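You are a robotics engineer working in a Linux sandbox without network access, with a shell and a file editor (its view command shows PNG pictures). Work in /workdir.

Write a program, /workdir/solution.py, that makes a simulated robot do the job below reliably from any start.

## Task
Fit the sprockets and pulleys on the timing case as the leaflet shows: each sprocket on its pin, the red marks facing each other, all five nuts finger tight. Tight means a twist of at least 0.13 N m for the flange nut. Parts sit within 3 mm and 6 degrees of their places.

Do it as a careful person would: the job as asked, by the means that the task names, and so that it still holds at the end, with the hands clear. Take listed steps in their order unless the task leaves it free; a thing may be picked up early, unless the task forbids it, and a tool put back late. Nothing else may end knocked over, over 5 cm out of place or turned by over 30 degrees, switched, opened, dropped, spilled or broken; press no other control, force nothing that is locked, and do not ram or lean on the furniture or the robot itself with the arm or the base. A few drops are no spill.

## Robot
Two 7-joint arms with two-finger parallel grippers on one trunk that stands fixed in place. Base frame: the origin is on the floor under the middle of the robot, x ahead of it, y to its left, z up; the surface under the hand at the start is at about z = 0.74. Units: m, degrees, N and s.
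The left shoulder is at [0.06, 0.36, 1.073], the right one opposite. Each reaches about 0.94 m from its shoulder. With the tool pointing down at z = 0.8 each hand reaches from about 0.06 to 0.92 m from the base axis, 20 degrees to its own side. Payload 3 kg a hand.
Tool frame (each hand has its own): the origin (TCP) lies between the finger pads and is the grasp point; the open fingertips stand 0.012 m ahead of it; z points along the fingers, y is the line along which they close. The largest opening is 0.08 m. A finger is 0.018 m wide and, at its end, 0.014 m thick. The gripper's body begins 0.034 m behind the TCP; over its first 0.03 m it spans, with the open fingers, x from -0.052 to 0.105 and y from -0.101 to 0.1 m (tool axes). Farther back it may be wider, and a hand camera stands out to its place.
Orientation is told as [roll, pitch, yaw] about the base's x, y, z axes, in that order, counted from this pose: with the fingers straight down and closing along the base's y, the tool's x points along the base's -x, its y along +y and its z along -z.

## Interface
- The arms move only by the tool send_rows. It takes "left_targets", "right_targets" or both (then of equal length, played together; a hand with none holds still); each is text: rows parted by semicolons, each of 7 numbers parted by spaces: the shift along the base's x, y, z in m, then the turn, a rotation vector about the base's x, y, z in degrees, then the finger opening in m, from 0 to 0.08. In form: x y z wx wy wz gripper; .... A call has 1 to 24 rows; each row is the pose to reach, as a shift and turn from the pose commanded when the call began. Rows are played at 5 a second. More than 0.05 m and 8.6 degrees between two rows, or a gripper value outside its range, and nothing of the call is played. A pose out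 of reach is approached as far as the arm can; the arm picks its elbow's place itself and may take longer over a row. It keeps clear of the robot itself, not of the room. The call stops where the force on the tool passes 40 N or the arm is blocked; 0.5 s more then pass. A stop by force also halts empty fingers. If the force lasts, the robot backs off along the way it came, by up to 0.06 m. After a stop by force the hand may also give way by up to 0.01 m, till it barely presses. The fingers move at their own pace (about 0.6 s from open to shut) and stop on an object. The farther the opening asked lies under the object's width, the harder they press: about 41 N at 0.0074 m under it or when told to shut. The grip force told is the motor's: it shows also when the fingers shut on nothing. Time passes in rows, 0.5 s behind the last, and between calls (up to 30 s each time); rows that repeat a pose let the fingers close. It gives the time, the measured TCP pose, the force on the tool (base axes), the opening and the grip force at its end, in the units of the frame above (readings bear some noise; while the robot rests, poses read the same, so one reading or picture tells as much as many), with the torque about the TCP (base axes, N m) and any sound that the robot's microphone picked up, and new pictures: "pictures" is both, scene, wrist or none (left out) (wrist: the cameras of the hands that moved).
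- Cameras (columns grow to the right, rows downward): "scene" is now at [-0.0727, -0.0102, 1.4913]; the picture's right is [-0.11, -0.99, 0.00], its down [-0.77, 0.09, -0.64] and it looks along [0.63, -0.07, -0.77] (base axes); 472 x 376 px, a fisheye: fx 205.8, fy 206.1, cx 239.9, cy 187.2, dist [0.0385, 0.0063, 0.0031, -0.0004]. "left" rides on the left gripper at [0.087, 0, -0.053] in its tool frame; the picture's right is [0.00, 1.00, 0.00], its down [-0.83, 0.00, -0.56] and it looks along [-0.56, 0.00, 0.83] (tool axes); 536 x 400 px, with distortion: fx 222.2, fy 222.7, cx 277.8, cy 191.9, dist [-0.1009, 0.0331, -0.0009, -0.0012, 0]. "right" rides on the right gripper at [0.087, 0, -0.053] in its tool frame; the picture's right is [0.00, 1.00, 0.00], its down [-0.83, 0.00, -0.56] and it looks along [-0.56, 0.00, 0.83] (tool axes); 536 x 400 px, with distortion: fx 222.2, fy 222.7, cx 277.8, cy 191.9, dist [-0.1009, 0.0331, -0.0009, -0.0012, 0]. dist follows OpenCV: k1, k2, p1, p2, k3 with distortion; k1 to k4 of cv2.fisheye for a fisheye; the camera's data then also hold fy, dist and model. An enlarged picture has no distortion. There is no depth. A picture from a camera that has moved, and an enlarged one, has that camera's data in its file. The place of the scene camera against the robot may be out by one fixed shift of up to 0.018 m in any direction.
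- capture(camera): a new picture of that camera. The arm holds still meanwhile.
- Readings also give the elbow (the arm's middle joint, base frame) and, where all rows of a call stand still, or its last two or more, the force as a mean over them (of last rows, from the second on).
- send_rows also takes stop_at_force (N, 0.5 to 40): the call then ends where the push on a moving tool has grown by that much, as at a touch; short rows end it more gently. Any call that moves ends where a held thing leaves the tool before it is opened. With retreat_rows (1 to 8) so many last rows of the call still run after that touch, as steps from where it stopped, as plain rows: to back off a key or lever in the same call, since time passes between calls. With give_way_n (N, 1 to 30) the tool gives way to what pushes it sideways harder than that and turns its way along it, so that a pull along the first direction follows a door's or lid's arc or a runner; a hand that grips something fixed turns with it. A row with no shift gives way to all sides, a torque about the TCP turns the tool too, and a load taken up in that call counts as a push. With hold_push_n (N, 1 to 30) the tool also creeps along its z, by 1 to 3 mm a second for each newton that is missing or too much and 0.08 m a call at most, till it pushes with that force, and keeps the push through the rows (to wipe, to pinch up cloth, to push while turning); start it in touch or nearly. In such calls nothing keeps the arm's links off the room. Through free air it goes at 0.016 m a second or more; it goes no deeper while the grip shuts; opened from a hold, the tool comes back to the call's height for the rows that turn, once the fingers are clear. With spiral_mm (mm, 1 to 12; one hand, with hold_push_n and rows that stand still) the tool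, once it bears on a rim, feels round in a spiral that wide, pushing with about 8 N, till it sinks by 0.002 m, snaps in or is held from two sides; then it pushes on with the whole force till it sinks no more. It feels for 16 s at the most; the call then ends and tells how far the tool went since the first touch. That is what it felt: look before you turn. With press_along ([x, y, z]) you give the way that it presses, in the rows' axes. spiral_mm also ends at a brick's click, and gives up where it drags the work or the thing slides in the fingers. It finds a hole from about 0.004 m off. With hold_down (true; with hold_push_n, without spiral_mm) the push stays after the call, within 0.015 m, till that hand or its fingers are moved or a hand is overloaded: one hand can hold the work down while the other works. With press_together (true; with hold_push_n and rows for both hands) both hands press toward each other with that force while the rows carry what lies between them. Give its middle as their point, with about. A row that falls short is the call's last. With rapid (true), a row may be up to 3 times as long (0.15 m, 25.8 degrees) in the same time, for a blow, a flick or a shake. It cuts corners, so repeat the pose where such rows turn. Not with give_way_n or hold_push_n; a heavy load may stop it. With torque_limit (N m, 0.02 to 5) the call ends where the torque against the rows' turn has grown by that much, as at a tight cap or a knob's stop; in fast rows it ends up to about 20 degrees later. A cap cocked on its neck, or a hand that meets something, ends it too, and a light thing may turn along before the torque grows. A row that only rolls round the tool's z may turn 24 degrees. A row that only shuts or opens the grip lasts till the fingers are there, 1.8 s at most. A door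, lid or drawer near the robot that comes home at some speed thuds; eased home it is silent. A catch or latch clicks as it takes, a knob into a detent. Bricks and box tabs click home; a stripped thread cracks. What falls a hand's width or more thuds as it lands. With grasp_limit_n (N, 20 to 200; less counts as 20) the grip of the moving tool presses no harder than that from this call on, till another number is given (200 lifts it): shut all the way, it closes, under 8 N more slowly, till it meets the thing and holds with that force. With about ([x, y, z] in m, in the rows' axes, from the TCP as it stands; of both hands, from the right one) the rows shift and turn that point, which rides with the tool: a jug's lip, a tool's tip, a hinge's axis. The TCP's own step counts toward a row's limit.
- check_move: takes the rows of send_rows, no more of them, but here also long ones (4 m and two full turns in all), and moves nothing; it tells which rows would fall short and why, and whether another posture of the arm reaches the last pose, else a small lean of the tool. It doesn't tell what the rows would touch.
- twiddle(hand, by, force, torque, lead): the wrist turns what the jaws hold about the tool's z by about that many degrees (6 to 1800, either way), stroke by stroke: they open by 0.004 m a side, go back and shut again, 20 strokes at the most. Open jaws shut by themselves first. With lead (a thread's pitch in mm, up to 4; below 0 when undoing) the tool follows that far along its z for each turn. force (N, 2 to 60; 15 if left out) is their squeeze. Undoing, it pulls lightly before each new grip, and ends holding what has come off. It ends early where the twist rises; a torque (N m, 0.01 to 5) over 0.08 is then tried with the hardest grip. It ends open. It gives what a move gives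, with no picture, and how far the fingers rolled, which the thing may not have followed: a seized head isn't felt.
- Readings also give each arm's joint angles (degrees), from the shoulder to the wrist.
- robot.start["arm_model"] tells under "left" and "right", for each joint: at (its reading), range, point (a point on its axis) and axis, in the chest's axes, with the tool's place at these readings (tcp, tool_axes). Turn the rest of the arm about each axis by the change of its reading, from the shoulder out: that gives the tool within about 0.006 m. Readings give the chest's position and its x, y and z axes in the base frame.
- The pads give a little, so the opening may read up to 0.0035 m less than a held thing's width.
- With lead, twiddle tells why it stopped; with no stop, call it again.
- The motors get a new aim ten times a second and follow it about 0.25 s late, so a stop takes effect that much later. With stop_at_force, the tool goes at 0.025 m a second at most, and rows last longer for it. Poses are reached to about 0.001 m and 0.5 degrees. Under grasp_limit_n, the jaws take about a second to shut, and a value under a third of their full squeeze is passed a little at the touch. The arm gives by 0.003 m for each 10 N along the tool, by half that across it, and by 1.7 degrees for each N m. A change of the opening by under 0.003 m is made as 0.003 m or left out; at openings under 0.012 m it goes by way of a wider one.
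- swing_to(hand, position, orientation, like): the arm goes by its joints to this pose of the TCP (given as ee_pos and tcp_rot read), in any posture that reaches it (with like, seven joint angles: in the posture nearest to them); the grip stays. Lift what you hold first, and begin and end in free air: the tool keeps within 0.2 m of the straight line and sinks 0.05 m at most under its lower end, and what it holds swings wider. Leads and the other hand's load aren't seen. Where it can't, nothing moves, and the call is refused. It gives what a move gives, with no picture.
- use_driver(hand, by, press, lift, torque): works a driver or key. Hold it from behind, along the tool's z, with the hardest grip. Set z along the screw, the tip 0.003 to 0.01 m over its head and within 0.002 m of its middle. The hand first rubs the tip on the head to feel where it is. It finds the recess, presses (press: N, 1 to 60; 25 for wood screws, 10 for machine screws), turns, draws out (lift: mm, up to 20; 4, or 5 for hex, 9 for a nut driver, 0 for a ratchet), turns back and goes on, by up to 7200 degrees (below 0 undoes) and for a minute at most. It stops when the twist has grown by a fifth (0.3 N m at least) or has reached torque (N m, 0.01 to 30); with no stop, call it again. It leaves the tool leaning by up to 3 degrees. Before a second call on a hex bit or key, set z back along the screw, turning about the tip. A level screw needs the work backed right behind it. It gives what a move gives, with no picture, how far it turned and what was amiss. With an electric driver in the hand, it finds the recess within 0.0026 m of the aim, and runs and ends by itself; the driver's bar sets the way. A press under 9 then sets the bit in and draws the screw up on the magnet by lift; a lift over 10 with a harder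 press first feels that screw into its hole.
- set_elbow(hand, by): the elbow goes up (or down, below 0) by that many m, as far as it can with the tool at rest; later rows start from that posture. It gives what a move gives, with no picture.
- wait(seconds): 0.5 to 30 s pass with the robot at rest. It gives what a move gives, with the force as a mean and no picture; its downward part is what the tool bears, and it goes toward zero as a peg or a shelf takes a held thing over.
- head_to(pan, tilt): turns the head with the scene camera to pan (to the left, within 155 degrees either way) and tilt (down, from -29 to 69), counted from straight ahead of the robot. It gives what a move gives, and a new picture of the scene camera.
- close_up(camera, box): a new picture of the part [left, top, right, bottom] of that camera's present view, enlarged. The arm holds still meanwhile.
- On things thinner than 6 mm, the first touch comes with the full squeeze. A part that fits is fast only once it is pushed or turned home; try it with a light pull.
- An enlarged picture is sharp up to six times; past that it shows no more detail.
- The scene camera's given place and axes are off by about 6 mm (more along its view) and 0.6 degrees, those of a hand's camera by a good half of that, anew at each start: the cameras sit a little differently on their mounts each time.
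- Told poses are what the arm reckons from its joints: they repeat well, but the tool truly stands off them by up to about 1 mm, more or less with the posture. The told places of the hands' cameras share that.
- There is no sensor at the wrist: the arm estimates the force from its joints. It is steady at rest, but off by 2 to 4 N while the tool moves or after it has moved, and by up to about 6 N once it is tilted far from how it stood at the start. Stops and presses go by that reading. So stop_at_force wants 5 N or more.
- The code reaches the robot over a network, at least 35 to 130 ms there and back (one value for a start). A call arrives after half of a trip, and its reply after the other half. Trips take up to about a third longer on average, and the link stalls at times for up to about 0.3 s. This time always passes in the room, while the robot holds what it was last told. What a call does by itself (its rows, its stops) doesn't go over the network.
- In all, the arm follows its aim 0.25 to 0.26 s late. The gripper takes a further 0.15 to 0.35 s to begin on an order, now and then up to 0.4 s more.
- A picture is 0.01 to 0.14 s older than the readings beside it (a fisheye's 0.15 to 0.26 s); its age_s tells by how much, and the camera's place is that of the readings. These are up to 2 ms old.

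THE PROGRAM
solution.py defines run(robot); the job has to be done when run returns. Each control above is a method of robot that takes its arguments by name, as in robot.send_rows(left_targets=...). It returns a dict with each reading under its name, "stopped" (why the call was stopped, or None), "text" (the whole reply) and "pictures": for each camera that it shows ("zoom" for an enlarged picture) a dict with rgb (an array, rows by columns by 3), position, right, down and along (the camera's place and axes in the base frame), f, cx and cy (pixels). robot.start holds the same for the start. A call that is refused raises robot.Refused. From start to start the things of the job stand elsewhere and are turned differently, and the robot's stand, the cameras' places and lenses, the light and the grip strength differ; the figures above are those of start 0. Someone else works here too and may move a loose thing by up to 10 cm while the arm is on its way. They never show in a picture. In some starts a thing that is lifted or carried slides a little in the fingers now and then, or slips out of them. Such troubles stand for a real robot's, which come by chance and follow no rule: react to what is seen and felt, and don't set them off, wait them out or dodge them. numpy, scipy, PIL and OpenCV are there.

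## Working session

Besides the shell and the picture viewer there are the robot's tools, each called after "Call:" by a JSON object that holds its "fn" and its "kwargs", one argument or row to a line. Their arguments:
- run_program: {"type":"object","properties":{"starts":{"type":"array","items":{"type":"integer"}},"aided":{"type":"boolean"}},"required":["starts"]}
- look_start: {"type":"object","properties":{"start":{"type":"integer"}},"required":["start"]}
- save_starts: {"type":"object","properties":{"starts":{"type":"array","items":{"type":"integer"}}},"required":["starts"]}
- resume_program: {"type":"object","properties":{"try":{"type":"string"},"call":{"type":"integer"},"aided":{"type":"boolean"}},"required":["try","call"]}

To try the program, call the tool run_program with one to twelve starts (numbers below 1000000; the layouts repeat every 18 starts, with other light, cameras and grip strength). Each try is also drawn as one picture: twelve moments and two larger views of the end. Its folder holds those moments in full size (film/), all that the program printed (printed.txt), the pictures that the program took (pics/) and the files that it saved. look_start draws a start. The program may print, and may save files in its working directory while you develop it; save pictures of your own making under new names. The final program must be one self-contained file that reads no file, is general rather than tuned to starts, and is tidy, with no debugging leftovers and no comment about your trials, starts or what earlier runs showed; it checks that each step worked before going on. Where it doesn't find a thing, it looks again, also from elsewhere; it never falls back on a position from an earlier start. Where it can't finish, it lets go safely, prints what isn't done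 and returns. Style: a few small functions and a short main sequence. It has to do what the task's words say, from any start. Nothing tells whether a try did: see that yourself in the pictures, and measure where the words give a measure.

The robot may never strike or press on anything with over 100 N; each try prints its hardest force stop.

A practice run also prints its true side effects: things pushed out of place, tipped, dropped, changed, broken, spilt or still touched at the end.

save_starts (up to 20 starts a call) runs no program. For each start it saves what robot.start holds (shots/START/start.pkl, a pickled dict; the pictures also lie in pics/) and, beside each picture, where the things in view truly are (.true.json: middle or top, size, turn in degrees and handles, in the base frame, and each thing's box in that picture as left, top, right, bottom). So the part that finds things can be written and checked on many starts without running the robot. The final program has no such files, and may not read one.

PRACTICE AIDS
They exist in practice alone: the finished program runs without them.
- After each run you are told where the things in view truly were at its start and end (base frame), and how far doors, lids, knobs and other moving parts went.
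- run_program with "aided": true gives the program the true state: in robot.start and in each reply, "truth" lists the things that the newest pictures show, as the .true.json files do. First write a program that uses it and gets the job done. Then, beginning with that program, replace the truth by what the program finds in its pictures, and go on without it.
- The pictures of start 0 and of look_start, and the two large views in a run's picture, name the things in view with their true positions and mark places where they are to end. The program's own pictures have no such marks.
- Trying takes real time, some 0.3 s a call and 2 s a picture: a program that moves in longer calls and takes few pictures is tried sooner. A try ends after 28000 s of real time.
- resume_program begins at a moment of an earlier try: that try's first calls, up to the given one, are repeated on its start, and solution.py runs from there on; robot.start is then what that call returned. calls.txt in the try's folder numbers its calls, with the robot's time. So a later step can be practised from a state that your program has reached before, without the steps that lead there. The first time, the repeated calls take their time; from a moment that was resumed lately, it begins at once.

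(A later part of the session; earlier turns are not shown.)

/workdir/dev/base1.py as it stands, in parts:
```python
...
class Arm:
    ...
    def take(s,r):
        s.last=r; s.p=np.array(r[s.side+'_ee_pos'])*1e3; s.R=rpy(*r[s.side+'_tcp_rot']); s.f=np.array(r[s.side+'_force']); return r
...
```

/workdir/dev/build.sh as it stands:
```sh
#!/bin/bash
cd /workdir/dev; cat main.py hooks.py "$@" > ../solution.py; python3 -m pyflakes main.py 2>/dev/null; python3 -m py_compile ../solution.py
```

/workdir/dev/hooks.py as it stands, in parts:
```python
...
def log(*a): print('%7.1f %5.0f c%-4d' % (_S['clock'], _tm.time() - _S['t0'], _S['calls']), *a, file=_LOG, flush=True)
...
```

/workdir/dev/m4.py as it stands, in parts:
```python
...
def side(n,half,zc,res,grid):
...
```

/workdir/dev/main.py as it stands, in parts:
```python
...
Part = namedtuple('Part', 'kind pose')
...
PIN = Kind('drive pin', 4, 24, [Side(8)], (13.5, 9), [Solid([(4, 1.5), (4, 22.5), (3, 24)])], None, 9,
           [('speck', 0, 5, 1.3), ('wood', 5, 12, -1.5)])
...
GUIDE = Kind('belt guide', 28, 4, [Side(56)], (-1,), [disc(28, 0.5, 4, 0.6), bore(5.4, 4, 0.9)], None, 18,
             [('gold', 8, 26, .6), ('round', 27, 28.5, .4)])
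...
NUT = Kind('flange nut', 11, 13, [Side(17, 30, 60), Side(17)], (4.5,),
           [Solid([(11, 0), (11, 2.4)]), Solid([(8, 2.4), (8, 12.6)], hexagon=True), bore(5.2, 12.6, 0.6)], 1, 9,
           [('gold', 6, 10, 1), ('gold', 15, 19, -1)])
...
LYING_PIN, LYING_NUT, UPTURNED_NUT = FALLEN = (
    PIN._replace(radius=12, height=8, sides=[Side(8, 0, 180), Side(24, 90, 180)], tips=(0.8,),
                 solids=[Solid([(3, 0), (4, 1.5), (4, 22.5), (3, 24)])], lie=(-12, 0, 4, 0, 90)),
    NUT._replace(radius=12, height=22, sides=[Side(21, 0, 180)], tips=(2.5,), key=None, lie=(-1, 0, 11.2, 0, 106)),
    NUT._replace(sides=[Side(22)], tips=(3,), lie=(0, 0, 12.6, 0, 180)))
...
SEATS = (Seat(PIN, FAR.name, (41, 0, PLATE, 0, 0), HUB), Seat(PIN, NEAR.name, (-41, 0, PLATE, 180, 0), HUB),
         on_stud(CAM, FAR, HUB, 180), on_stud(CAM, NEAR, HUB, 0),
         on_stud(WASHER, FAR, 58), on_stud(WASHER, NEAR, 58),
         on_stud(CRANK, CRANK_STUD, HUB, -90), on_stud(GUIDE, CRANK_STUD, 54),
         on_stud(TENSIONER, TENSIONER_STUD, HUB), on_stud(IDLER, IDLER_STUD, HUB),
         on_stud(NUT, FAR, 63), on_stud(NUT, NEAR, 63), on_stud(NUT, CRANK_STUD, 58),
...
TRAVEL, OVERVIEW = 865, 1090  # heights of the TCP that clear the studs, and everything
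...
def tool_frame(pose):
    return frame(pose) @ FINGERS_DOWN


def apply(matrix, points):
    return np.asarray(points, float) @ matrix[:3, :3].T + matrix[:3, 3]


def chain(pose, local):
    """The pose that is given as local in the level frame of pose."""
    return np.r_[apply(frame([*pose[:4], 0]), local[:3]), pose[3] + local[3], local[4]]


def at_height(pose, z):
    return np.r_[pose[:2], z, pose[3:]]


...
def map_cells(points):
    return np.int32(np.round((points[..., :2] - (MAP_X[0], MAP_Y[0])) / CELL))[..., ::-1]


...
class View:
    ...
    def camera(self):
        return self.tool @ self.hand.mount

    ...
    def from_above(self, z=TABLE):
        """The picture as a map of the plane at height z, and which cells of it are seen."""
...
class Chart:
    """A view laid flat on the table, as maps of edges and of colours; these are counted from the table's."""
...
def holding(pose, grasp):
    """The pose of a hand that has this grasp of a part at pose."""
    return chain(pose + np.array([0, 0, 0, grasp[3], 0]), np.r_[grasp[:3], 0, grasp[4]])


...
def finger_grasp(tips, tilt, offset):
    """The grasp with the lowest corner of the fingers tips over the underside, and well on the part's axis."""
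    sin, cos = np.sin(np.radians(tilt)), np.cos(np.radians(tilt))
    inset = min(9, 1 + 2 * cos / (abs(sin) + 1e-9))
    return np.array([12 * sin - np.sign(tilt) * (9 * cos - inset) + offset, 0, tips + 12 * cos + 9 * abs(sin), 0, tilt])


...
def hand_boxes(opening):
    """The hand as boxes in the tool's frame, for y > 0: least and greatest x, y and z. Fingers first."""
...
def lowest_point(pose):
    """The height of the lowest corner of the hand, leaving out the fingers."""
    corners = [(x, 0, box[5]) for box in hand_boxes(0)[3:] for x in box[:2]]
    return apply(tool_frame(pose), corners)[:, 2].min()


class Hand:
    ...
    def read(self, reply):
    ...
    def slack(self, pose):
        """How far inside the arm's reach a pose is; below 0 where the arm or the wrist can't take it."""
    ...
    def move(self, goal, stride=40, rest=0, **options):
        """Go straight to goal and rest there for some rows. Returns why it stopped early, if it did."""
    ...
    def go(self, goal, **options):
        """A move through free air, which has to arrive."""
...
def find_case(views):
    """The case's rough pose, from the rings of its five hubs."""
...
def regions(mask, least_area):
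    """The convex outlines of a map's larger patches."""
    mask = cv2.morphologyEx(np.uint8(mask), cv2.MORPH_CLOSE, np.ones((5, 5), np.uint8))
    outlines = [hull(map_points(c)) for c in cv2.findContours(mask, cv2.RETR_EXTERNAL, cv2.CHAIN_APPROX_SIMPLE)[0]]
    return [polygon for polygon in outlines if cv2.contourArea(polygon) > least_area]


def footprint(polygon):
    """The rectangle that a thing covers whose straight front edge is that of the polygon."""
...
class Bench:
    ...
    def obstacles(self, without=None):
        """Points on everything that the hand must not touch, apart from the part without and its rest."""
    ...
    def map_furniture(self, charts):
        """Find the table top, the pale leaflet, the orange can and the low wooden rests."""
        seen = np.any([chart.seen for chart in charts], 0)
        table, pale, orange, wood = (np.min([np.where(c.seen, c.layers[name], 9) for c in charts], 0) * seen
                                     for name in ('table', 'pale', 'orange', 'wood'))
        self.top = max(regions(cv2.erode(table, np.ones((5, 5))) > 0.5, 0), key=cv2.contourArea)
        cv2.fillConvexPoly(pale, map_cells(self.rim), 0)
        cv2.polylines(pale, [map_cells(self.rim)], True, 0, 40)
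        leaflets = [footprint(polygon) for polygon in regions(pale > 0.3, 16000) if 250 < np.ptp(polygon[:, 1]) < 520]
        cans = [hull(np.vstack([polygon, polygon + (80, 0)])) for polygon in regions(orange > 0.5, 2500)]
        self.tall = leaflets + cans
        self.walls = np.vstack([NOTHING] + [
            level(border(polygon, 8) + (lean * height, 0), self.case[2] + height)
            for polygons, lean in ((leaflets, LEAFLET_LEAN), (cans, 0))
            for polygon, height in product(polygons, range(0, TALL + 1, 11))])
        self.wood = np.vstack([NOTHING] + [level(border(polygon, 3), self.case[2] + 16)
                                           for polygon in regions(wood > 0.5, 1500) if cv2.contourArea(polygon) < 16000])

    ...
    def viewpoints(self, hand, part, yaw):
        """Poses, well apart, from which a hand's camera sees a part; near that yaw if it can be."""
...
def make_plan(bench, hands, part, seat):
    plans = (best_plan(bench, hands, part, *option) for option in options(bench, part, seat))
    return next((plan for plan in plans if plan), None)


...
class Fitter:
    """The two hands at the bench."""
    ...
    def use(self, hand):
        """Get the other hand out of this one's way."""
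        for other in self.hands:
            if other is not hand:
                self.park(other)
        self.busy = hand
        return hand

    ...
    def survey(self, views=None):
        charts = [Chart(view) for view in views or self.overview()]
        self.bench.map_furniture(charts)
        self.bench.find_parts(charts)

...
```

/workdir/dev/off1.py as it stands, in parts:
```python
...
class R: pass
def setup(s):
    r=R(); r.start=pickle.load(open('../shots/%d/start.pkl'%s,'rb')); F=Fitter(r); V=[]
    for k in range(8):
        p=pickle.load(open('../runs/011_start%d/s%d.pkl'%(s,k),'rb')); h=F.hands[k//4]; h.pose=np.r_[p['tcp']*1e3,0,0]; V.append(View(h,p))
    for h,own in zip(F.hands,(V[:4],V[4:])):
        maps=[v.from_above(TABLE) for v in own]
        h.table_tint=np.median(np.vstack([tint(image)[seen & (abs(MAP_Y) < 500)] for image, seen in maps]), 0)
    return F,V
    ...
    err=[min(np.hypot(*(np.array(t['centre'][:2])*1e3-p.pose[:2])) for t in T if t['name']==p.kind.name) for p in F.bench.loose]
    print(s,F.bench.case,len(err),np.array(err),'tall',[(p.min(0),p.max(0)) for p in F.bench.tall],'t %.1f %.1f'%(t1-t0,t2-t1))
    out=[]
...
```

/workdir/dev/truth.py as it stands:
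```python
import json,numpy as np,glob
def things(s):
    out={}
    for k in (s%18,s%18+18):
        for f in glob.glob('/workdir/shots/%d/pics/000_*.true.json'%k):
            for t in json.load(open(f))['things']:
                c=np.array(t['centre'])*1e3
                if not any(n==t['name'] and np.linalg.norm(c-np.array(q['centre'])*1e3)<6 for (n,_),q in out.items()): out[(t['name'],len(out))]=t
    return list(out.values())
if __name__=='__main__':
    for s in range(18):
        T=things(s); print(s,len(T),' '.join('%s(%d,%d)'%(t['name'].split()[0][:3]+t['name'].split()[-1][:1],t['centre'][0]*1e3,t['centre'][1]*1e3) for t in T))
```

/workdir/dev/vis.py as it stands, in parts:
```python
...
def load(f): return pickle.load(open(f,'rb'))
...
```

```bash
cd /workdir/dev; python3 - <<'E'
s=open('main.py').read()
a="""        leaflets = [footprint(polygon) for polygon in regions(pale > 0.3, 16000) if 250 < np.ptp(polygon[:, 1]) < 520]
"""
b="""        sheets = [polygon for polygon in regions(pale > 0.3, 16000) if 250 < np.ptp(polygon[:, 1]) < 520]
        leaflets = [footprint(polygon) for polygon in sorted(sheets, key=lambda p: abs(p[:, 1].mean()))[:1]]
"""
assert a in s; s=s.replace(a,b); open('main.py','w').write(s)
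t=open('off1.py').read()
a=t.index("    out=[]")
t=t[:a]+'''    out=[]; B=F.bench
    for i,p in enumerate(B.loose):
        q=min((t for t in T if t['name']==p.kind.name),key=lambda t:np.hypot(*(np.array(t['centre'][:2])*1e3-p.pose[:2])))
        B.loose[i]=Part(LYING_PIN if q['tilt']>45 else p.kind,np.r_[np.array(q['centre'][:2])*1e3,p.pose[2],3 if q['tilt']>45 else q['yaw'],0])
    for seat in SEATS:
        goal=chain(B.case,seat.pose); part=min((p for p in B.loose if p.kind.name==seat.kind.name),key=lambda p:np.hypot(*(p.pose-goal)[:2]))
        o=seat.kind.name[:5]+':'
        for k in range(5):
            pl=make_plan(B,F.hands,part,seat)
            if pl is None: o+='FAIL(%d,%d)'%tuple(part.pose[:2]); break
            o+='%s%s%d/%d'%(pl.hand.side[0],'' if pl.seat else '*w%d,t%d>%d,'%(pl.grip.side.width,pl.grip.take[4],pl.grip.put[4]),holding(part.pose,pl.grip.take)[3],holding(pl.goal,pl.grip.put)[3])+'v%d'%len(B.viewpoints(pl.hand,part,0))
            if pl.seat: break
            new=Part(PIN if pl.grip.take[4]!=pl.grip.put[4] else part.kind,pl.goal); o+='(%d,%d) '%tuple(pl.goal[:2])
            B.loose=[new if p is part else p for p in B.loose]; part=new
        out.append(o)
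        B.loose=[p for p in B.loose if p is not part]; B.fitted.append(seat)
    print('   ',' '.join(out),'t %.1f'%(time.time()-t2))
'''
t=t.replace("'tall',[(p.min(0),p.max(0)) for p in F.bench.tall],","")
open('off1.py','w').write(t)
E
(python3 off1.py 6 0 1 2 3 4 > /tmp/a.txt 2>&1 & python3 off1.py 10 11 5 7 8 9 > /tmp/b.txt 2>&1; wait); cat /tmp/a.txt /tmp/b.txt
```

```text
6 [656.8  61.5 740.    1.    0. ] 15 [3.2 3.7 1.7 2.4 4.6 4.  3.6 5.3 6.2 6.4 7.4 5.3 1.3 3.6 1.5] t 2.7 9.7
    drive:l*w0,t0>0,-87/-87v3(712,131) l*w24,t0>0,-87/-50v3(410,0) l*w8,t-31>53,40/-110v3(430,-140) r30/1v3 drive:r62/181v3 cam s:l59/-29v3 cam s:l-156/-9v3 sproc:l-62/-29v3 sproc:l-2/-29v3 crank:r-7/141v3 belt :r65/21v3 tensi:r30/31v3 idler:r-16/21v3 flang:FAIL(800,-71) flang:l-148/-29v3 flang:r-6/21v3 flang:r77/31v3 flang:r-7/21v3 t 4.7
0 [710.5  12.5 740.    0.    0. ] 15 [4.1 6.5 2.1 1.1 2.6 2.7 3.  1.6 3.7 2.6 2.8 3.6 2.9 5.8 1.3] t 2.5 9.6
    drive:l-11/0v3 drive:l-14/-180v3 cam s:l28/-30v3 cam s:l12/-160v3 sproc:l-56/-30v3 sproc:l-6/-30v3 crank:r-29/30v3 belt :FAIL(936,-398) tensi:r-27/30v3 idler:r7/20v3 flang:r-1/30v3 flang:r15/30v3 flang:r0/10v3 flang:r10/20v3 flang:r-6/20v3 t 2.3
1 [615.5  61.  740.   -1.    0. ] 15 [6.2 7.9 1.8 5.3 2.8 5.8 6.2 3.9 5.1 6.6 5.6 3.1 4.7 8.7 7.8] t 2.3 9.7
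    drive:l-14/-1v3 drive:l11/-181v3 cam s:l-110/-21v3 cam s:l2/-181v3 sproc:l-37/-31v3 sproc:l3/-31v3 crank:r67/-31v3 belt :r-4/19v3 tensi:l-54/-41v3 idler:r1/19v3 flang:r-34/29v3 flang:l-25/-31v3 flang:r-32/19v3 flang:r-85/29v3 flang:r-33/19v3 t 2.5
2 [611.8 114.7 740.   -1.    0. ] 15 [1.8 2.1 1.6 3.  1.6 0.7 1.6 1.3 1.7 1.8 2.9 1.  2.3 1.9 1.6] t 2.4 9.8
    drive:l2/-1v3 drive:l-1/-181v3 cam s:l40/-31v3 cam s:r54/29v3 sproc:l-54/-21v3 sproc:l6/-21v3 crank:r-16/149v3 belt :r-4/19v3 tensi:r9/39v3 idler:r-54/29v3 flang:l-16/-21v3 flang:l-38/-31v3 flang:r*w17,t-22>-22,67/50v3(410,-80) r50/29v3 flang:r4/39v3 flang:r4/29v3 t 3.4
3 [610.5 213.8 740.    0.    0. ] 15 [2.8 2.4 3.2 1.7 7.8 1.1 1.2 2.6 7.  6.9 5.5 4.2 3.9 3.4 5.6] t 2.4 10.1
    drive:l*w8,t-22>-22,-56/-60v3(410,-220) l-60/0v3 drive:r64/180v3 cam s:l70/-20v3 cam s:l71/-20v3 sproc:l54/-10v3 sproc:l14/-20v3 crank:r-43/70v3 belt :r16/30v3 tensi:r52/40v3 idler:l-21/-30v3 flang:l13/-10v3 flang:r68/50v3 flang:r23/30v3 flang:l-61/-30v3 flang:r-13/30v3 t 4.9
4 [659.3  61.  740.   -1.    0. ] 15 [2.4 2.1 1.  1.  2.2 3.8 2.7 2.8 2.3 2.9 2.8 3.4 1.7 4.9 3.3] t 2.8 10.3
    drive:l3/-1v3 drive:l-2/-181v3 cam s:l-61/-21v3 cam s:l38/-31v3 sproc:l-55/-21v3 sproc:l5/-31v3 crank:r30/-1v3 belt :r-1/19v3 tensi:r34/29v3 idler:r-7/19v3 flang:r*w17,t-30>-30,57/20v3(410,20) l-40/-21v3 flang:r35/39v3 flang:r27/19v3 flang:r2/29v3 flang:r-11/19v3 t 2.9
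10 [661.8 159.7 740.   -1.    0. ] 15 [3.8 4.3 3.9 5.4 4.8 4.3 4.1 3.7 2.2 3.  2.7 3.  5.7 6.3 9.4] t 2.6 10.1
    drive:l-1/-1v3 drive:l11/-181v3 cam s:l77/-21v3 cam s:l-60/-1v3 sproc:l-38/-21v3 sproc:l12/-21v3 crank:l-122/39v3 belt :r8/29v3 tensi:r-7/39v3 idler:r37/29v3 flang:FAIL(785,20) flang:r42/39v3 flang:r-9/29v3 flang:r51/39v3 flang:r37/29v3 t 4.3
11 [606.8 169.  740.    1.    0. ] 15 [ 8.7 14.9  2.4  7.4  2.5  8.3  8.1  2.  12.8  4.4  3.6  3.8  9.7  7.   6.8] t 2.5 9.4
    drive:l*w8,t-12>-12,-5/-60v3(410,-280) l-60/1v3 drive:l2/-179v3 cam s:l63/-19v3 cam s:l-38/21v3 sproc:l-39/-19v3 sproc:l11/-19v3 crank:l30/-79v3 belt :r8/31v3 tensi:r35/41v3 idler:r19/31v3 flang:l-23/-19v3 flang:r41/41v3 flang:r-1/31v3 flang:FAIL(908,-189) flang:r23/31v3 t 4.9
5 [606.8  63.8 740.    0.    0. ] 15 [2.3 3.2 3.5 2.6 3.9 3.7 3.5 4.7 3.1 4.7 1.3 3.4 3.2 3.7 4.7] t 2.6 9.5
    drive:l-22/0v3 drive:r49/180v3 cam s:r167/0v3 cam s:l1/-30v3 sproc:l49/-20v3 sproc:l-1/-30v3 crank:r19/70v3 belt :r-8/20v3 tensi:r-7/30v3 idler:r-6/20v3 flang:r20/30v3 flang:r*w17,t-22>-22,39/60v3(410,-120) r60/40v3 flang:r35/20v3 flang:r5/30v3 flang:r-37/20v3 t 3.9
7 [610.5 112.5 740.    0.    0. ] 15 [1.1 2.  3.2 1.8 1.4 0.4 2.3 1.9 1.8 0.8 2.8 3.1 1.9 1.7 1.3] t 2.5 9.7
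    drive:l-80/0v3 drive:l2/-180v3 cam s:l-2/-20v3 cam s:l-21/-30v3 sproc:l-58/-20v3 sproc:l-8/-30v3 crank:r65/-70v3 belt :r5/20v3 tensi:r3/40v3 idler:r76/30v3 flang:r42/40v3 flang:r0/40v3 flang:r32/30v3 flang:r27/40v3 flang:r-22/30v3 t 2.7
8 [604.2  58.8 740.    0.    0. ] 15 [ 7.9  6.8  2.3  2.7  4.3  7.4  6.   3.4  5.6  4.8  4.4  3.2  7.8 13.7  6.6] t 2.5 10.4
    drive:l2/0v3 drive:l8/-180v3 cam s:l67/-30v3 cam s:l-73/0v3 sproc:l14/-30v3 sproc:l-6/-30v3 crank:r-36/140v3 belt :r-2/20v3 tensi:r-5/30v3 idler:r15/20v3 flang:l-3/-30v3 flang:r27/40v3 flang:r16/20v3 flang:r-9/30v3 flang:r-19/20v3 t 2.7
9 [609.2 158.8 740.    0.    0. ] 15 [5.  6.6 0.9 7.4 2.3 6.  6.7 2.8 7.8 7.5 5.2 6.4 3.2 5.6 6.2] t 2.7 10.4
    drive:l12/0v3 drive:l16/-180v3 cam s:l-90/0v3 cam s:r135/0v3 sproc:l-59/-20v3 sproc:l1/-20v3 crank:r194/30v3 belt :r9/20v3 tensi:r-25/40v3 idler:r3/30v3 flang:l-59/-20v3 flang:r32/50v3 flang:r101/30v3 flang:l-68/-30v3 flang:r*w17,t-30>-30,27/0v3(430,-60) l-60/-30v3 t 3.7
```

```bash
cd /workdir/dev; cat > off3.py <<'E'
from off1 import *
import main
ims=[]
for s,xy in ((6,(800,-71)),(0,(936,-398)),(10,(785,20)),(11,(908,-189))):
    F,V=setup(s); B=F.bench; B.case=find_case(V); F.survey(V)
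    pickle.dump((B,xy),open('/tmp/b%d.pkl'%s,'wb'))
    c=map_cells(np.array(xy,float))
    v=max((v for v in V if v.from_above()[1][c[1],c[0]]),key=lambda v:-np.hypot(*(v.camera[:2,3]-xy-(-100,0))))
    im=v.from_above()[0].clip(0,255).astype('u1').copy()
    for p in B.tall: cv2.polylines(im,[map_cells(p)],True,(255,0,255),1)
    cv2.polylines(im,[map_cells(B.rim)],True,(0,255,255),1)
    im=cv2.copyMakeBorder(im,200,200,200,200,0)
    ims.append(cv2.resize(im[c[1]+60:c[1]+340,c[0]+60:c[0]+340][::-1,::-1],None,fx=2,fy=2,interpolation=cv2.INTER_CUBIC))
    print(s,[t for t in things(s) if 'leaf' in t['name']])
cv2.imwrite('../pics/t.png',np.vstack([np.hstack(ims[:2]),np.hstack(ims[2:])])[...,::-1])
E
python3 off3.py
```

```text
6 []
0 []
10 []
11 [{'name': 'timing leaflet', 'centre': [0.879, 0.063, 0.873], 'size': [0.42, 0.193, 0.265], 'yaw': -91.0, 'tilt': 0, 'foot_top_z': [0.74, 1.005], 'box': [266, 124, 357, 197]}]
```

View /workdir/pics/t.png

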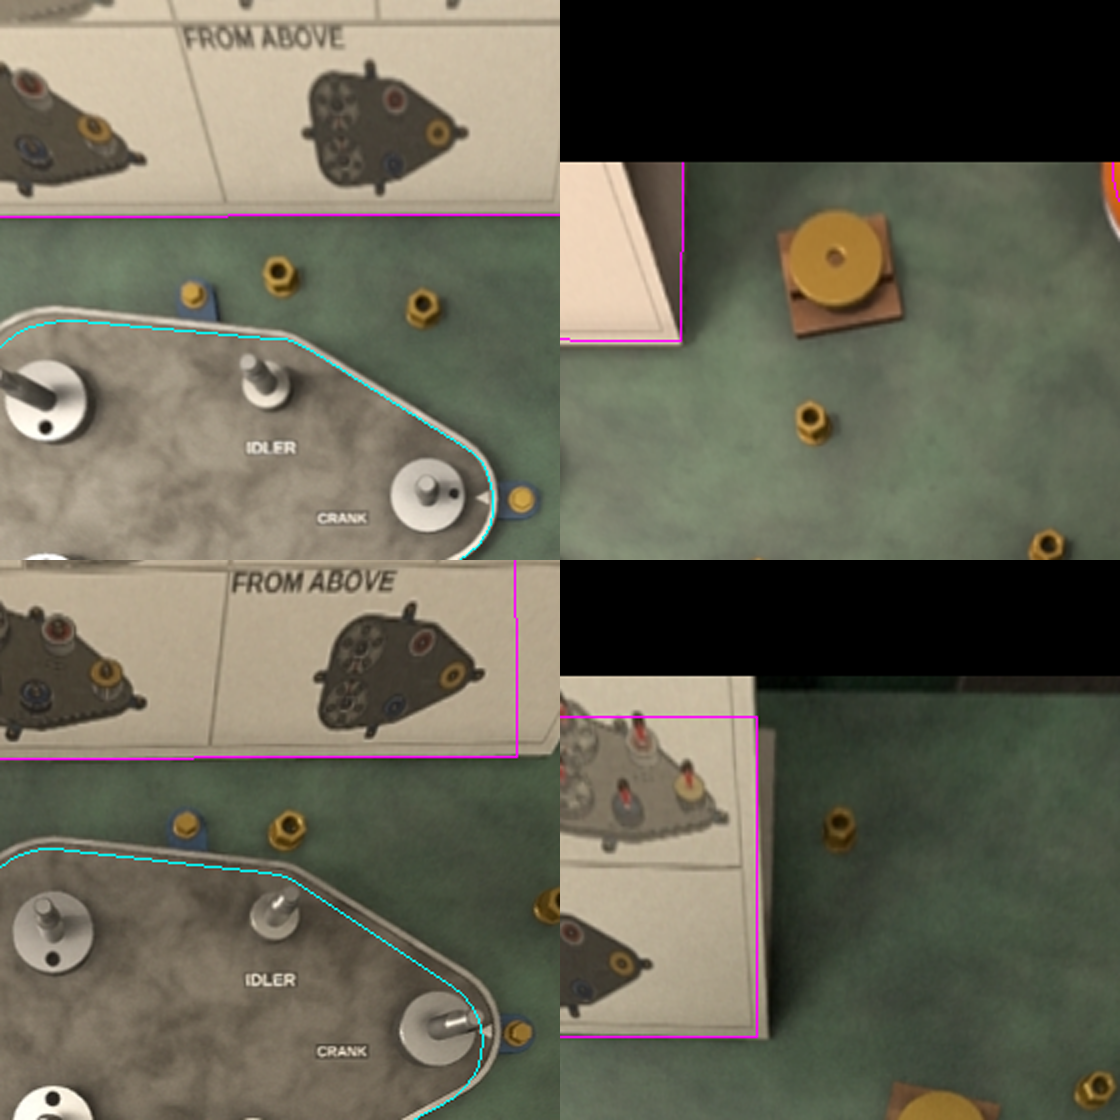

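```bash
cd /workdir/dev; cat > off4.py <<'E'
from off1 import *
def detail(pose, opening, obstacles):
    points, boxes = apply(np.linalg.inv(tool_frame(pose)), obstacles)[:, None], hand_boxes(opening)
    points[..., 1] = abs(points[..., 1])
    g = np.maximum(boxes[:, ::2] - points, points - boxes[:, 1::2])
    d = np.where(g.max(2) > 0, np.sqrt((np.maximum(g,0) ** 2).sum(2)), g.max(2))
    i,j = np.unravel_index(d.argmin(), d.shape)
    return d[i,j], j, obstacles[i].round()
for s in (6,0,10,11):
    B,xy=pickle.load(open('/tmp/b%d.pkl'%s,'rb')); r=R(); r.start=pickle.load(open('../shots/%d/start.pkl'%s,'rb')); F=Fitter(r)
    kind = GUIDE if s==0 else NUT
    B.loose=[p for p in B.loose if p.kind.name=='flange nut' and np.hypot(*(p.pose[:2]-xy))>15]; B.fitted=list(SEATS[:7 if s==0 else 10])
    part=Part(kind,np.array([*xy,754 if s==0 else 740,0,0.])); O=B.obstacles(part); O=O[np.hypot(*(O[:,:2]-xy).T)<300]
    print(s)
    for tilt in (20,10,0,-6,-12,-17,-22,-30,-36,-42):
        res=[]
        for h in F.hands:
            for turn in range(-200,200,5):
                at=holding(part.pose,finger_grasp(kind.tips[0],tilt,0)+(0,0,0,turn,0))
                if h.slack(at)>0: res.append((*detail(at,kind.sides[0].width+4,O),h.side,turn,round(h.slack(at)),round(lowest_point(at)-740)))
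        print('  ',tilt,[('%.1f'%q[0],*q[1:]) for q in sorted(res,key=lambda q:-q[0])[:2]])
E
python3 off4.py | sed 's/np.int64//g; s/array//g'
```

```text
6
   20 [('-6.9', (4), ([743., -46., 794.]), 'right', 145, 31, 42), ('-7.3', (4), ([737., -70., 794.]), 'right', 170, 50, 42)]
   10 [('-8.0', (6), ([868., -91., 850.]), 'right', 170, 28, 47), ('-8.1', (6), ([868., -67., 850.]), 'right', 190, 32, 47)]
   0 []
   -6 [('1.1', (5), ([698., -73., 794.]), 'right', 10, 20, 48), ('1.0', (5), ([697., -70., 794.]), 'right', 5, 19, 48)]
   -12 [('0.7', (5), ([709., -90., 794.]), 'right', 25, 39, 45), ('-2.4', (3), ([ 857., -147.,  806.]), 'right', 30, 38, 45)]
   -17 [('-2.0', (3), ([750., -56., 794.]), 'right', 25, 51, 36), ('-2.0', (5), ([705., -87., 786.]), 'right', 20, 51, 36)]
   -22 [('-2.8', (3), ([752., -58., 794.]), 'right', 20, 62, 27), ('-3.2', (6), ([707., -46., 794.]), 'left', -25, 2, 27)]
   -30 [('-9.0', (6), ([705., -48., 794.]), 'left', -20, 16, 12), ('-9.0', (6), ([705., -48., 794.]), 'right', -20, 59, 12)]
   -36 [('-9.8', (3), ([750., -79., 794.]), 'left', -5, 19, 1), ('-9.8', (3), ([750., -79., 794.]), 'right', -5, 78, 1)]
   -42 [('-15.2', (3), ([749., -82., 794.]), 'left', -5, 25, -10), ('-15.2', (3), ([749., -82., 794.]), 'right', -5, 83, -10)]
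0
   20 []
   10 []
   0 []
   -6 []
   -12 []
   -17 []
   -22 []
   -30 []
   -36 [('16.9', (3), ([ 914., -299.,  806.]), 'right', 20, 2, 9), ('8.8', (3), ([ 914., -299.,  806.]), 'right', 15, 4, 9)]
   -42 [('28.8', (5), ([ 840., -391.,  753.]), 'right', 25, 6, -2), ('27.8', (3), ([ 850., -374.,  753.]), 'right', 30, 3, -2)]
10
   20 [('-8.8', (3), ([753.,  32., 794.]), 'left', -185, 48, 42), ('-8.8', (3), ([753.,  32., 794.]), 'right', 175, 25, 42)]
   10 [('-6.2', (3), ([732.,  39., 794.]), 'left', -140, 7, 47), ('-6.5', (6), ([864.,  61., 850.]), 'left', -145, 9, 47)]
   0 []
   -6 [('0.8', (3), ([753.,  23., 794.]), 'left', -10, 13, 48), ('0.8', (3), ([753.,  26., 794.]), 'left', -5, 12, 48)]
   -12 [('-4.4', (3), ([752.,  20., 794.]), 'left', -10, 31, 45), ('-4.4', (3), ([752.,  20., 794.]), 'right', -10, 7, 45)]
   -17 [('-7.1', (3), ([751.,  17., 794.]), 'left', -10, 43, 36), ('-7.1', (3), ([751.,  17., 794.]), 'right', -10, 17, 36)]
   -22 [('-9.6', (3), ([749.,  14., 794.]), 'left', -10, 54, 27), ('-9.6', (3), ([749.,  14., 794.]), 'right', -10, 26, 27)]
   -30 [('-12.7', (3), ([741.,   5., 794.]), 'left', -20, 70, 12), ('-12.7', (3), ([741.,   5., 794.]), 'right', -20, 29, 12)]
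   -36 [('-15.5', (3), ([740.,  42., 794.]), 'left', 10, 65, 1), ('-15.5', (3), ([740.,  42., 794.]), 'right', 10, 58, 1)]
   -42 [('-17.6', (3), ([851., -50., 795.]), 'right', 70, 47, -10), ('-18.6', (3), ([738.,  44., 794.]), 'left', 5, 75, -10)]
11
   20 []
   10 []
   0 []
   -6 []
   -12 []
   -17 []
   -22 []
   -30 [('-18.7', (3), ([ 835., -138.,  817.]), 'right', 35, 3, 12), ('-21.9', (3), ([ 842., -138.,  817.]), 'right', 30, 5, 12)]
   -36 [('-5.5', (3), ([ 824., -138.,  806.]), 'right', 50, 0, 1), ('-10.0', (3), ([ 832., -138.,  806.]), 'right', 45, 5, 1)]
   -42 [('1.8', (3), ([ 816., -138.,  806.]), 'right', 55, 1, -10), ('-2.3', (3), ([ 824., -138.,  806.]), 'right', 50, 6, -10)]
```

```bash
cd /workdir/dev; cat > off4.py <<'E'
from off1 import *
def detail(pose, opening, obstacles):
    points, boxes = apply(np.linalg.inv(tool_frame(pose)), obstacles)[:, None], hand_boxes(opening)
    points[..., 1] = abs(points[..., 1])
    g = np.maximum(boxes[:, ::2] - points, points - boxes[:, 1::2])
    d = np.where(g.max(2) > 0, np.sqrt((np.maximum(g,0) ** 2).sum(2)), g.max(2))
    i,j = np.unravel_index(d.argmin(), d.shape)
    return d[i,j], j
for s in map(int,sys.argv[1:]):
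    B,xy=pickle.load(open('/tmp/b%d.pkl'%s,'rb')); r=R(); r.start=pickle.load(open('../shots/%d/start.pkl'%s,'rb')); F=Fitter(r)
    kind = NUT
    B.loose=[p for p in B.loose if p.kind.name=='flange nut' and np.hypot(*(p.pose[:2]-xy))>15]; B.fitted=list(SEATS[:10])
    part=Part(kind,np.array([*xy,740,0,0.])); O=B.obstacles(part); O=O[np.hypot(*(O[:,:2]-xy).T)<220]
    print(s); res=[]
    for tilt,tips,off,aside in product((0,-4,-8,-12,-22,-27,-32,-36),(4.5,7.5),(0,-4,4),(0,14,28,-14,-28)):
        for h in F.hands:
            for turn in range(-120,130,5):
                at=holding(part.pose,finger_grasp(tips,tilt,off)+(0,aside,0,turn,0))
                sl=h.slack(at)
                if sl>-4 and sl!=-1 and lowest_point(at)>743:
                    d,j=detail(at,21+2*abs(aside),O); res.append((round(min(d,sl+4),1),round(d,1),int(j),h.side[0],'tilt',tilt,tips,off,aside,'turn',turn,'sl',round(sl)))
    res.sort(reverse=True)
    for q in res[:8]: print('  ',*q)
    for name,f in (('no aside',lambda q:q[8]==0),('no aside, low',lambda q:q[8]==0 and q[6]==4.5),('sl>0',lambda q:q[-1]>0)): print(name,*next(q for q in res if f(q)))
E
(python3 off4.py 6 11 > /tmp/a.txt & python3 off4.py 10 > /tmp/b.txt; wait); cat /tmp/a.txt /tmp/b.txt
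cat > exp.py <<'E'

def experiment(robot):
    F = Fitter(robot); h = F.hands[1]
    for hand in F.hands: hand.go(at_height(hand.pose, OVERVIEW))
    F.use(h); h.go(np.array([700, -360, 1000, 0, 0.]))
    for z, yaw, tilt in ((757, 0, 0), (757, 55, -34), (865, 55, -34)):
        for x in np.arange(840, 1000, 2.):
            p = np.array([x, -300, z, yaw, tilt]); s = h.slack(p)
            if -14 < s < 6:
                f = tool_frame(p); row = np.r_[(f[:3, 3] - h.aim[:3, 3]) / 1000, Rotation.from_matrix(f[:3, :3] @ h.aim[:3, :3].T).as_rotvec(degrees=True), 0.03]
                r = robot.check_move(right_targets=' '.join('%.5f' % v for v in row))
                log(p, round(s, 1), {k: v for k, v in r.items() if k in ('text',)})
    h.go(np.array([700, -400, 900, 0, 0.]))
    for x in (840, 855, 860, 864, 868, 872, 876):
        p = np.array([x, -400, 900, 0, 0.]); h.move(p, rest=3); log(p, h.slack(p), h.pose, robot.wait(seconds=.5)['right_joint angles'])
E
./build.sh exp.py
```

```text
6
   6.6 6.6 7 r tilt -4 7.5 -4 -14 turn 5 sl 21
   6.2 6.2 7 r tilt -4 7.5 -4 -28 turn 5 sl 24
   6.1 6.1 5 r tilt -4 7.5 -4 0 turn 0 sl 16
   6.1 6.1 5 r tilt -4 7.5 -4 0 turn -5 sl 16
   6.1 6.1 5 r tilt -4 7.5 -4 -14 turn 0 sl 21
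   6.1 6.1 5 r tilt -4 7.5 -4 -14 turn -5 sl 22
   5.9 5.9 6 r tilt -12 7.5 0 -28 turn 15 sl 42
   5.3 5.3 0 r tilt -4 7.5 0 -28 turn 0 sl 23
no aside 6.1 6.1 5 r tilt -4 7.5 -4 0 turn 0 sl 16
no aside, low 4.3 4.3 5 r tilt -4 4.5 -4 0 turn 0 sl 16
sl>0 6.6 6.6 7 r tilt -4 7.5 -4 -14 turn 5 sl 21
11
   7.9 7.9 3 r tilt -36 7.5 -4 28 turn 65 sl 8
   5.8 17.9 0 r tilt -36 7.5 -4 28 turn 70 sl 2
   5.7 5.7 3 r tilt -32 4.5 -4 28 turn 65 sl 4
   4.4 4.4 3 r tilt -32 7.5 -4 28 turn 65 sl 5
   4.1 14.2 0 r tilt -36 7.5 0 28 turn 70 sl 0
   4.0 4.0 3 r tilt -36 7.5 0 28 turn 65 sl 6
   2.8 14.7 3 r tilt -32 7.5 -4 28 turn 70 sl -1
   2.4 10.3 3 r tilt -36 7.5 4 28 turn 70 sl -2
no aside 0.8 0.8 3 r tilt -36 7.5 -4 0 turn 55 sl -2
no aside, low -5.5 -5.5 3 r tilt -32 4.5 -4 0 turn 50 sl -2
sl>0 7.9 7.9 3 r tilt -36 7.5 -4 28 turn 65 sl 8
10
   6.7 6.7 3 l tilt -4 7.5 4 0 turn -5 sl 3
   6.3 6.3 7 l tilt -4 7.5 4 0 turn -10 sl 3
   5.8 6.4 3 r tilt -4 7.5 4 -28 turn -15 sl 2
   5.6 5.6 3 r tilt -4 7.5 4 -28 turn -20 sl 3
   4.9 4.9 5 r tilt -4 4.5 4 -28 turn -15 sl 1
   4.8 4.8 5 l tilt -4 4.5 4 0 turn -5 sl 2
   4.6 4.8 7 l tilt -4 7.5 4 -14 turn -15 sl 1
   4.5 6.8 3 r tilt -4 7.5 4 -28 turn -10 sl 0
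no aside 6.7 6.7 3 l tilt -4 7.5 4 0 turn -5 sl 3
no aside, low 4.8 4.8 5 l tilt -4 4.5 4 0 turn -5 sl 2
sl>0 6.7 6.7 3 l tilt -4 7.5 4 0 turn -5 sl 3
```

Call:
{"fn": "run_program", "kwargs": {
  "starts": [0]
}}

```text
start 0: the program ran to its end; ended at 28 s after 50 calls; force stops 0; side effects: none; picture: runs/019_start0/film.png
truly, at the start (base frame, m): drive pin middle [0.781, 0.14, 0.752], turned 49.0 degrees; cam sprocket middle [0.53, 0.13, 0.755], turned -122.0 degrees; sprocket washer middle [0.718, 0.338, 0.756], turned -86.0 degrees; drive pin middle [0.671, 0.192, 0.752], turned -4.0 degrees; cam sprocket middle [0.846, 0.302, 0.755], turned 172.0 degrees; sprocket washer middle [0.722, 0.283, 0.756], turned -86.0 degrees; crank sprocket middle [0.7, -0.605, 0.753], turned -149.0 degrees; belt guide middle [0.936, -0.398, 0.756], turned -80.0 degrees; idler pulley middle [0.565, -0.293, 0.753], turned 177.0 degrees; tensioner pulley middle [0.812, -0.184, 0.753], turned -157.0 degrees; flange nut middle [0.746, -0.351, 0.746], turned 149.0 degrees; flange nut middle [0.649, -0.434, 0.746], turned -80.0 degrees; flange nut middle [0.765, -0.528, 0.746], turned -156.0 degrees; flange nut middle [0.843, -0.382, 0.746], turned 30.0 degrees; flange nut middle [0.637, -0.347, 0.746], turned -135.0 degrees; pin rack middle [0.65, 0.295, 0.748], turned -90.0 degrees
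truly, at the end (base frame, m): drive pin middle [0.781, 0.14, 0.752], turned 49.0 degrees; cam sprocket middle [0.53, 0.13, 0.755], turned -122.0 degrees; sprocket washer middle [0.718, 0.338, 0.756], turned -86.0 degrees; drive pin middle [0.671, 0.192, 0.752], turned -4.0 degrees; cam sprocket middle [0.846, 0.302, 0.755], turned 172.0 degrees; sprocket washer middle [0.722, 0.283, 0.756], turned -86.0 degrees; belt guide middle [0.936, -0.398, 0.756], turned -80.0 degrees; idler pulley middle [0.565, -0.293, 0.753], turned 177.0 degrees; tensioner pulley middle [0.812, -0.184, 0.753], turned -157.0 degrees; flange nut middle [0.746, -0.351, 0.746], turned 149.0 degrees; flange nut middle [0.649, -0.434, 0.746], turned -80.0 degrees; flange nut middle [0.765, -0.528, 0.746], turned -156.0 degrees; flange nut middle [0.843, -0.382, 0.746], turned 30.0 degrees; flange nut middle [0.637, -0.347, 0.746], turned -135.0 degrees; guide rest middle [0.936, -0.398, 0.747], turned -80.0 degrees; paint tin middle [1.0, -0.635, 0.819], turned -110.0 degrees
```

```bash
cd /workdir; grep -v "   send\|  chec\|  wait" runs/019_start0/log.txt | cut -c20-330 | sed 's/  */ /g' | awk 'NR%2==1 || NR>38'
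```

```text
 [ 846. -300. 757. 0. 0.] 5.1 {'text': 'every row is in reach'}
 [ 850. -300. 757. 0. 0.] 1.1 {'text': 'every row is in reach'}
 [ 854. -300. 757. 0. 0.] -2.8 {'text': 'every row is in reach'}
 [ 858. -300. 757. 0. 0.] -6.8 {'text': 'every row is in reach'}
 [ 862. -300. 757. 0. 0.] -10.7 {'text': 'right hand would fall short: row 1 (row 1: the arm is stretched; short by 0.006 m and 0.0 degrees; no clear posture reaches the last pose from here; it does with the tool turned by [21.0, -21.0, 0.0] degrees about the base axes)'}
 [ 898. -300. 757. 55. -34.] 5.6 {'text': 'every row is in reach'}
 [ 902. -300. 757. 55. -34.] 1.7 {'text': 'every row is in reach'}
 [ 906. -300. 757. 55. -34.] -2.2 {'text': 'every row is in reach'}
 [ 910. -300. 757. 55. -34.] -6.0 {'text': 'every row is in reach'}
 [ 914. -300. 757. 55. -34.] -9.9 {'text': 'right hand would fall short: row 1 (row 1: the arm is stretched; short by 0.004 m and 1.0 degrees; no clear posture reaches the last pose from here)'}
 [ 918. -300. 757. 55. -34.] -13.8 {'text': 'right hand would fall short: row 1 (row 1: the arm is stretched; short by 0.009 m and 2.0 degrees; no clear posture reaches the last pose from here)'}
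 [ 918. -300. 865. 55. -34.] 2.8 {'text': 'every row is in reach'}
 [ 922. -300. 865. 55. -34.] -1.2 {'text': 'every row is in reach'}
 [ 926. -300. 865. 55. -34.] -5.2 {'text': 'every row is in reach'}
 [ 930. -300. 865. 55. -34.] -9.2 {'text': 'every row is in reach'}
 [ 934. -300. 865. 55. -34.] -13.2 {'text': 'right hand would fall short: row 1 (row 1: the arm is stretched; short by 0.008 m and 2.0 degrees; no clear posture reaches the last pose from here)'}
 [ 855. -400. 900. 0. 0.] 4.983709997945311 [ 854.9 -399.9 899.8 0. 0.1] [-3.6, 62.0, 1.6, 46.3, -1.5, 71.8, -2.4]
 [ 864. -400. 900. 0. 0.] -3.9949006268276435 [ 863.4 -399.6 899.6 0. 0.1] [-3.4, 68.2, 1.6, 34.9, -1.5, 77.0, -2.5]
 [ 872. -400. 900. 0. 0.] -11.976307239921766 [ 865.4 -399.9 900. 0. 0. ] [-3.3, 71.1, 1.5, 29.7, -1.5, 79.3, -2.5]
 END
```

```bash
cd /workdir/dev; cat > off5.py <<'E'
from off1 import *
ims=[]
for s in map(int,sys.argv[2:]):
    F,V=setup(s); B=F.bench; B.case=find_case(V); C=[Chart(v) for v in V]; B.map_furniture(C)
    seen = np.any([chart.seen for chart in C], 0)
    pale=np.min([np.where(c.seen, c.layers['pale'], 9) for c in C], 0) * seen
    p=B.tall[0]; print(s,p.min(0),p.max(0),np.ptp(p[:,1]))
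    im=np.dstack([(pale*160+80).clip(0,255)]*3).astype('u1'); im[pale>0.3,0]=0
    for p in B.tall: cv2.polylines(im,[map_cells(p)],True,(255,0,255),1)
    ims.append(im[340:,150:900][::-1,::-1])
cv2.imwrite(sys.argv[1],np.vstack(ims))
E
(python3 off5.py /tmp/a.png 10 11 2 9 0 > /tmp/a.txt & python3 off5.py /tmp/b.png 1 3 4 6 8 > /tmp/b.txt; wait); cat /tmp/a.txt /tmp/b.txt; python3 -c "
import cv2,numpy as np
cv2.imwrite('../pics/t.png',np.hstack([cv2.imread('/tmp/a.png'),cv2.imread('/tmp/b.png')]))"
```

```text
10 [ 834.8 -128.8] [1036.6  275.9] 404.62042
11 [ 783.8 -137.5] [983.8 281.2] 418.75
2 [ 771.5 -163.5] [978.6 251. ] 414.47168
9 [ 781.2 -123.8] [981.2 283.8] 407.5
0 [ 897.3 -300.5] [1100.9  115.8] 416.33643
1 [ 774.2 -253.4] [999.  170.1] 423.51523
3 [767.2 -62.7] [978.3 366.6] 429.30844
4 [ 826.4 -242.6] [1043.9  172.2] 414.88812
6 [ 838.1 -250. ] [1040.  172.] 422.0219
8 [ 792.4 -247.5] [996.  167.7] 415.1693
```

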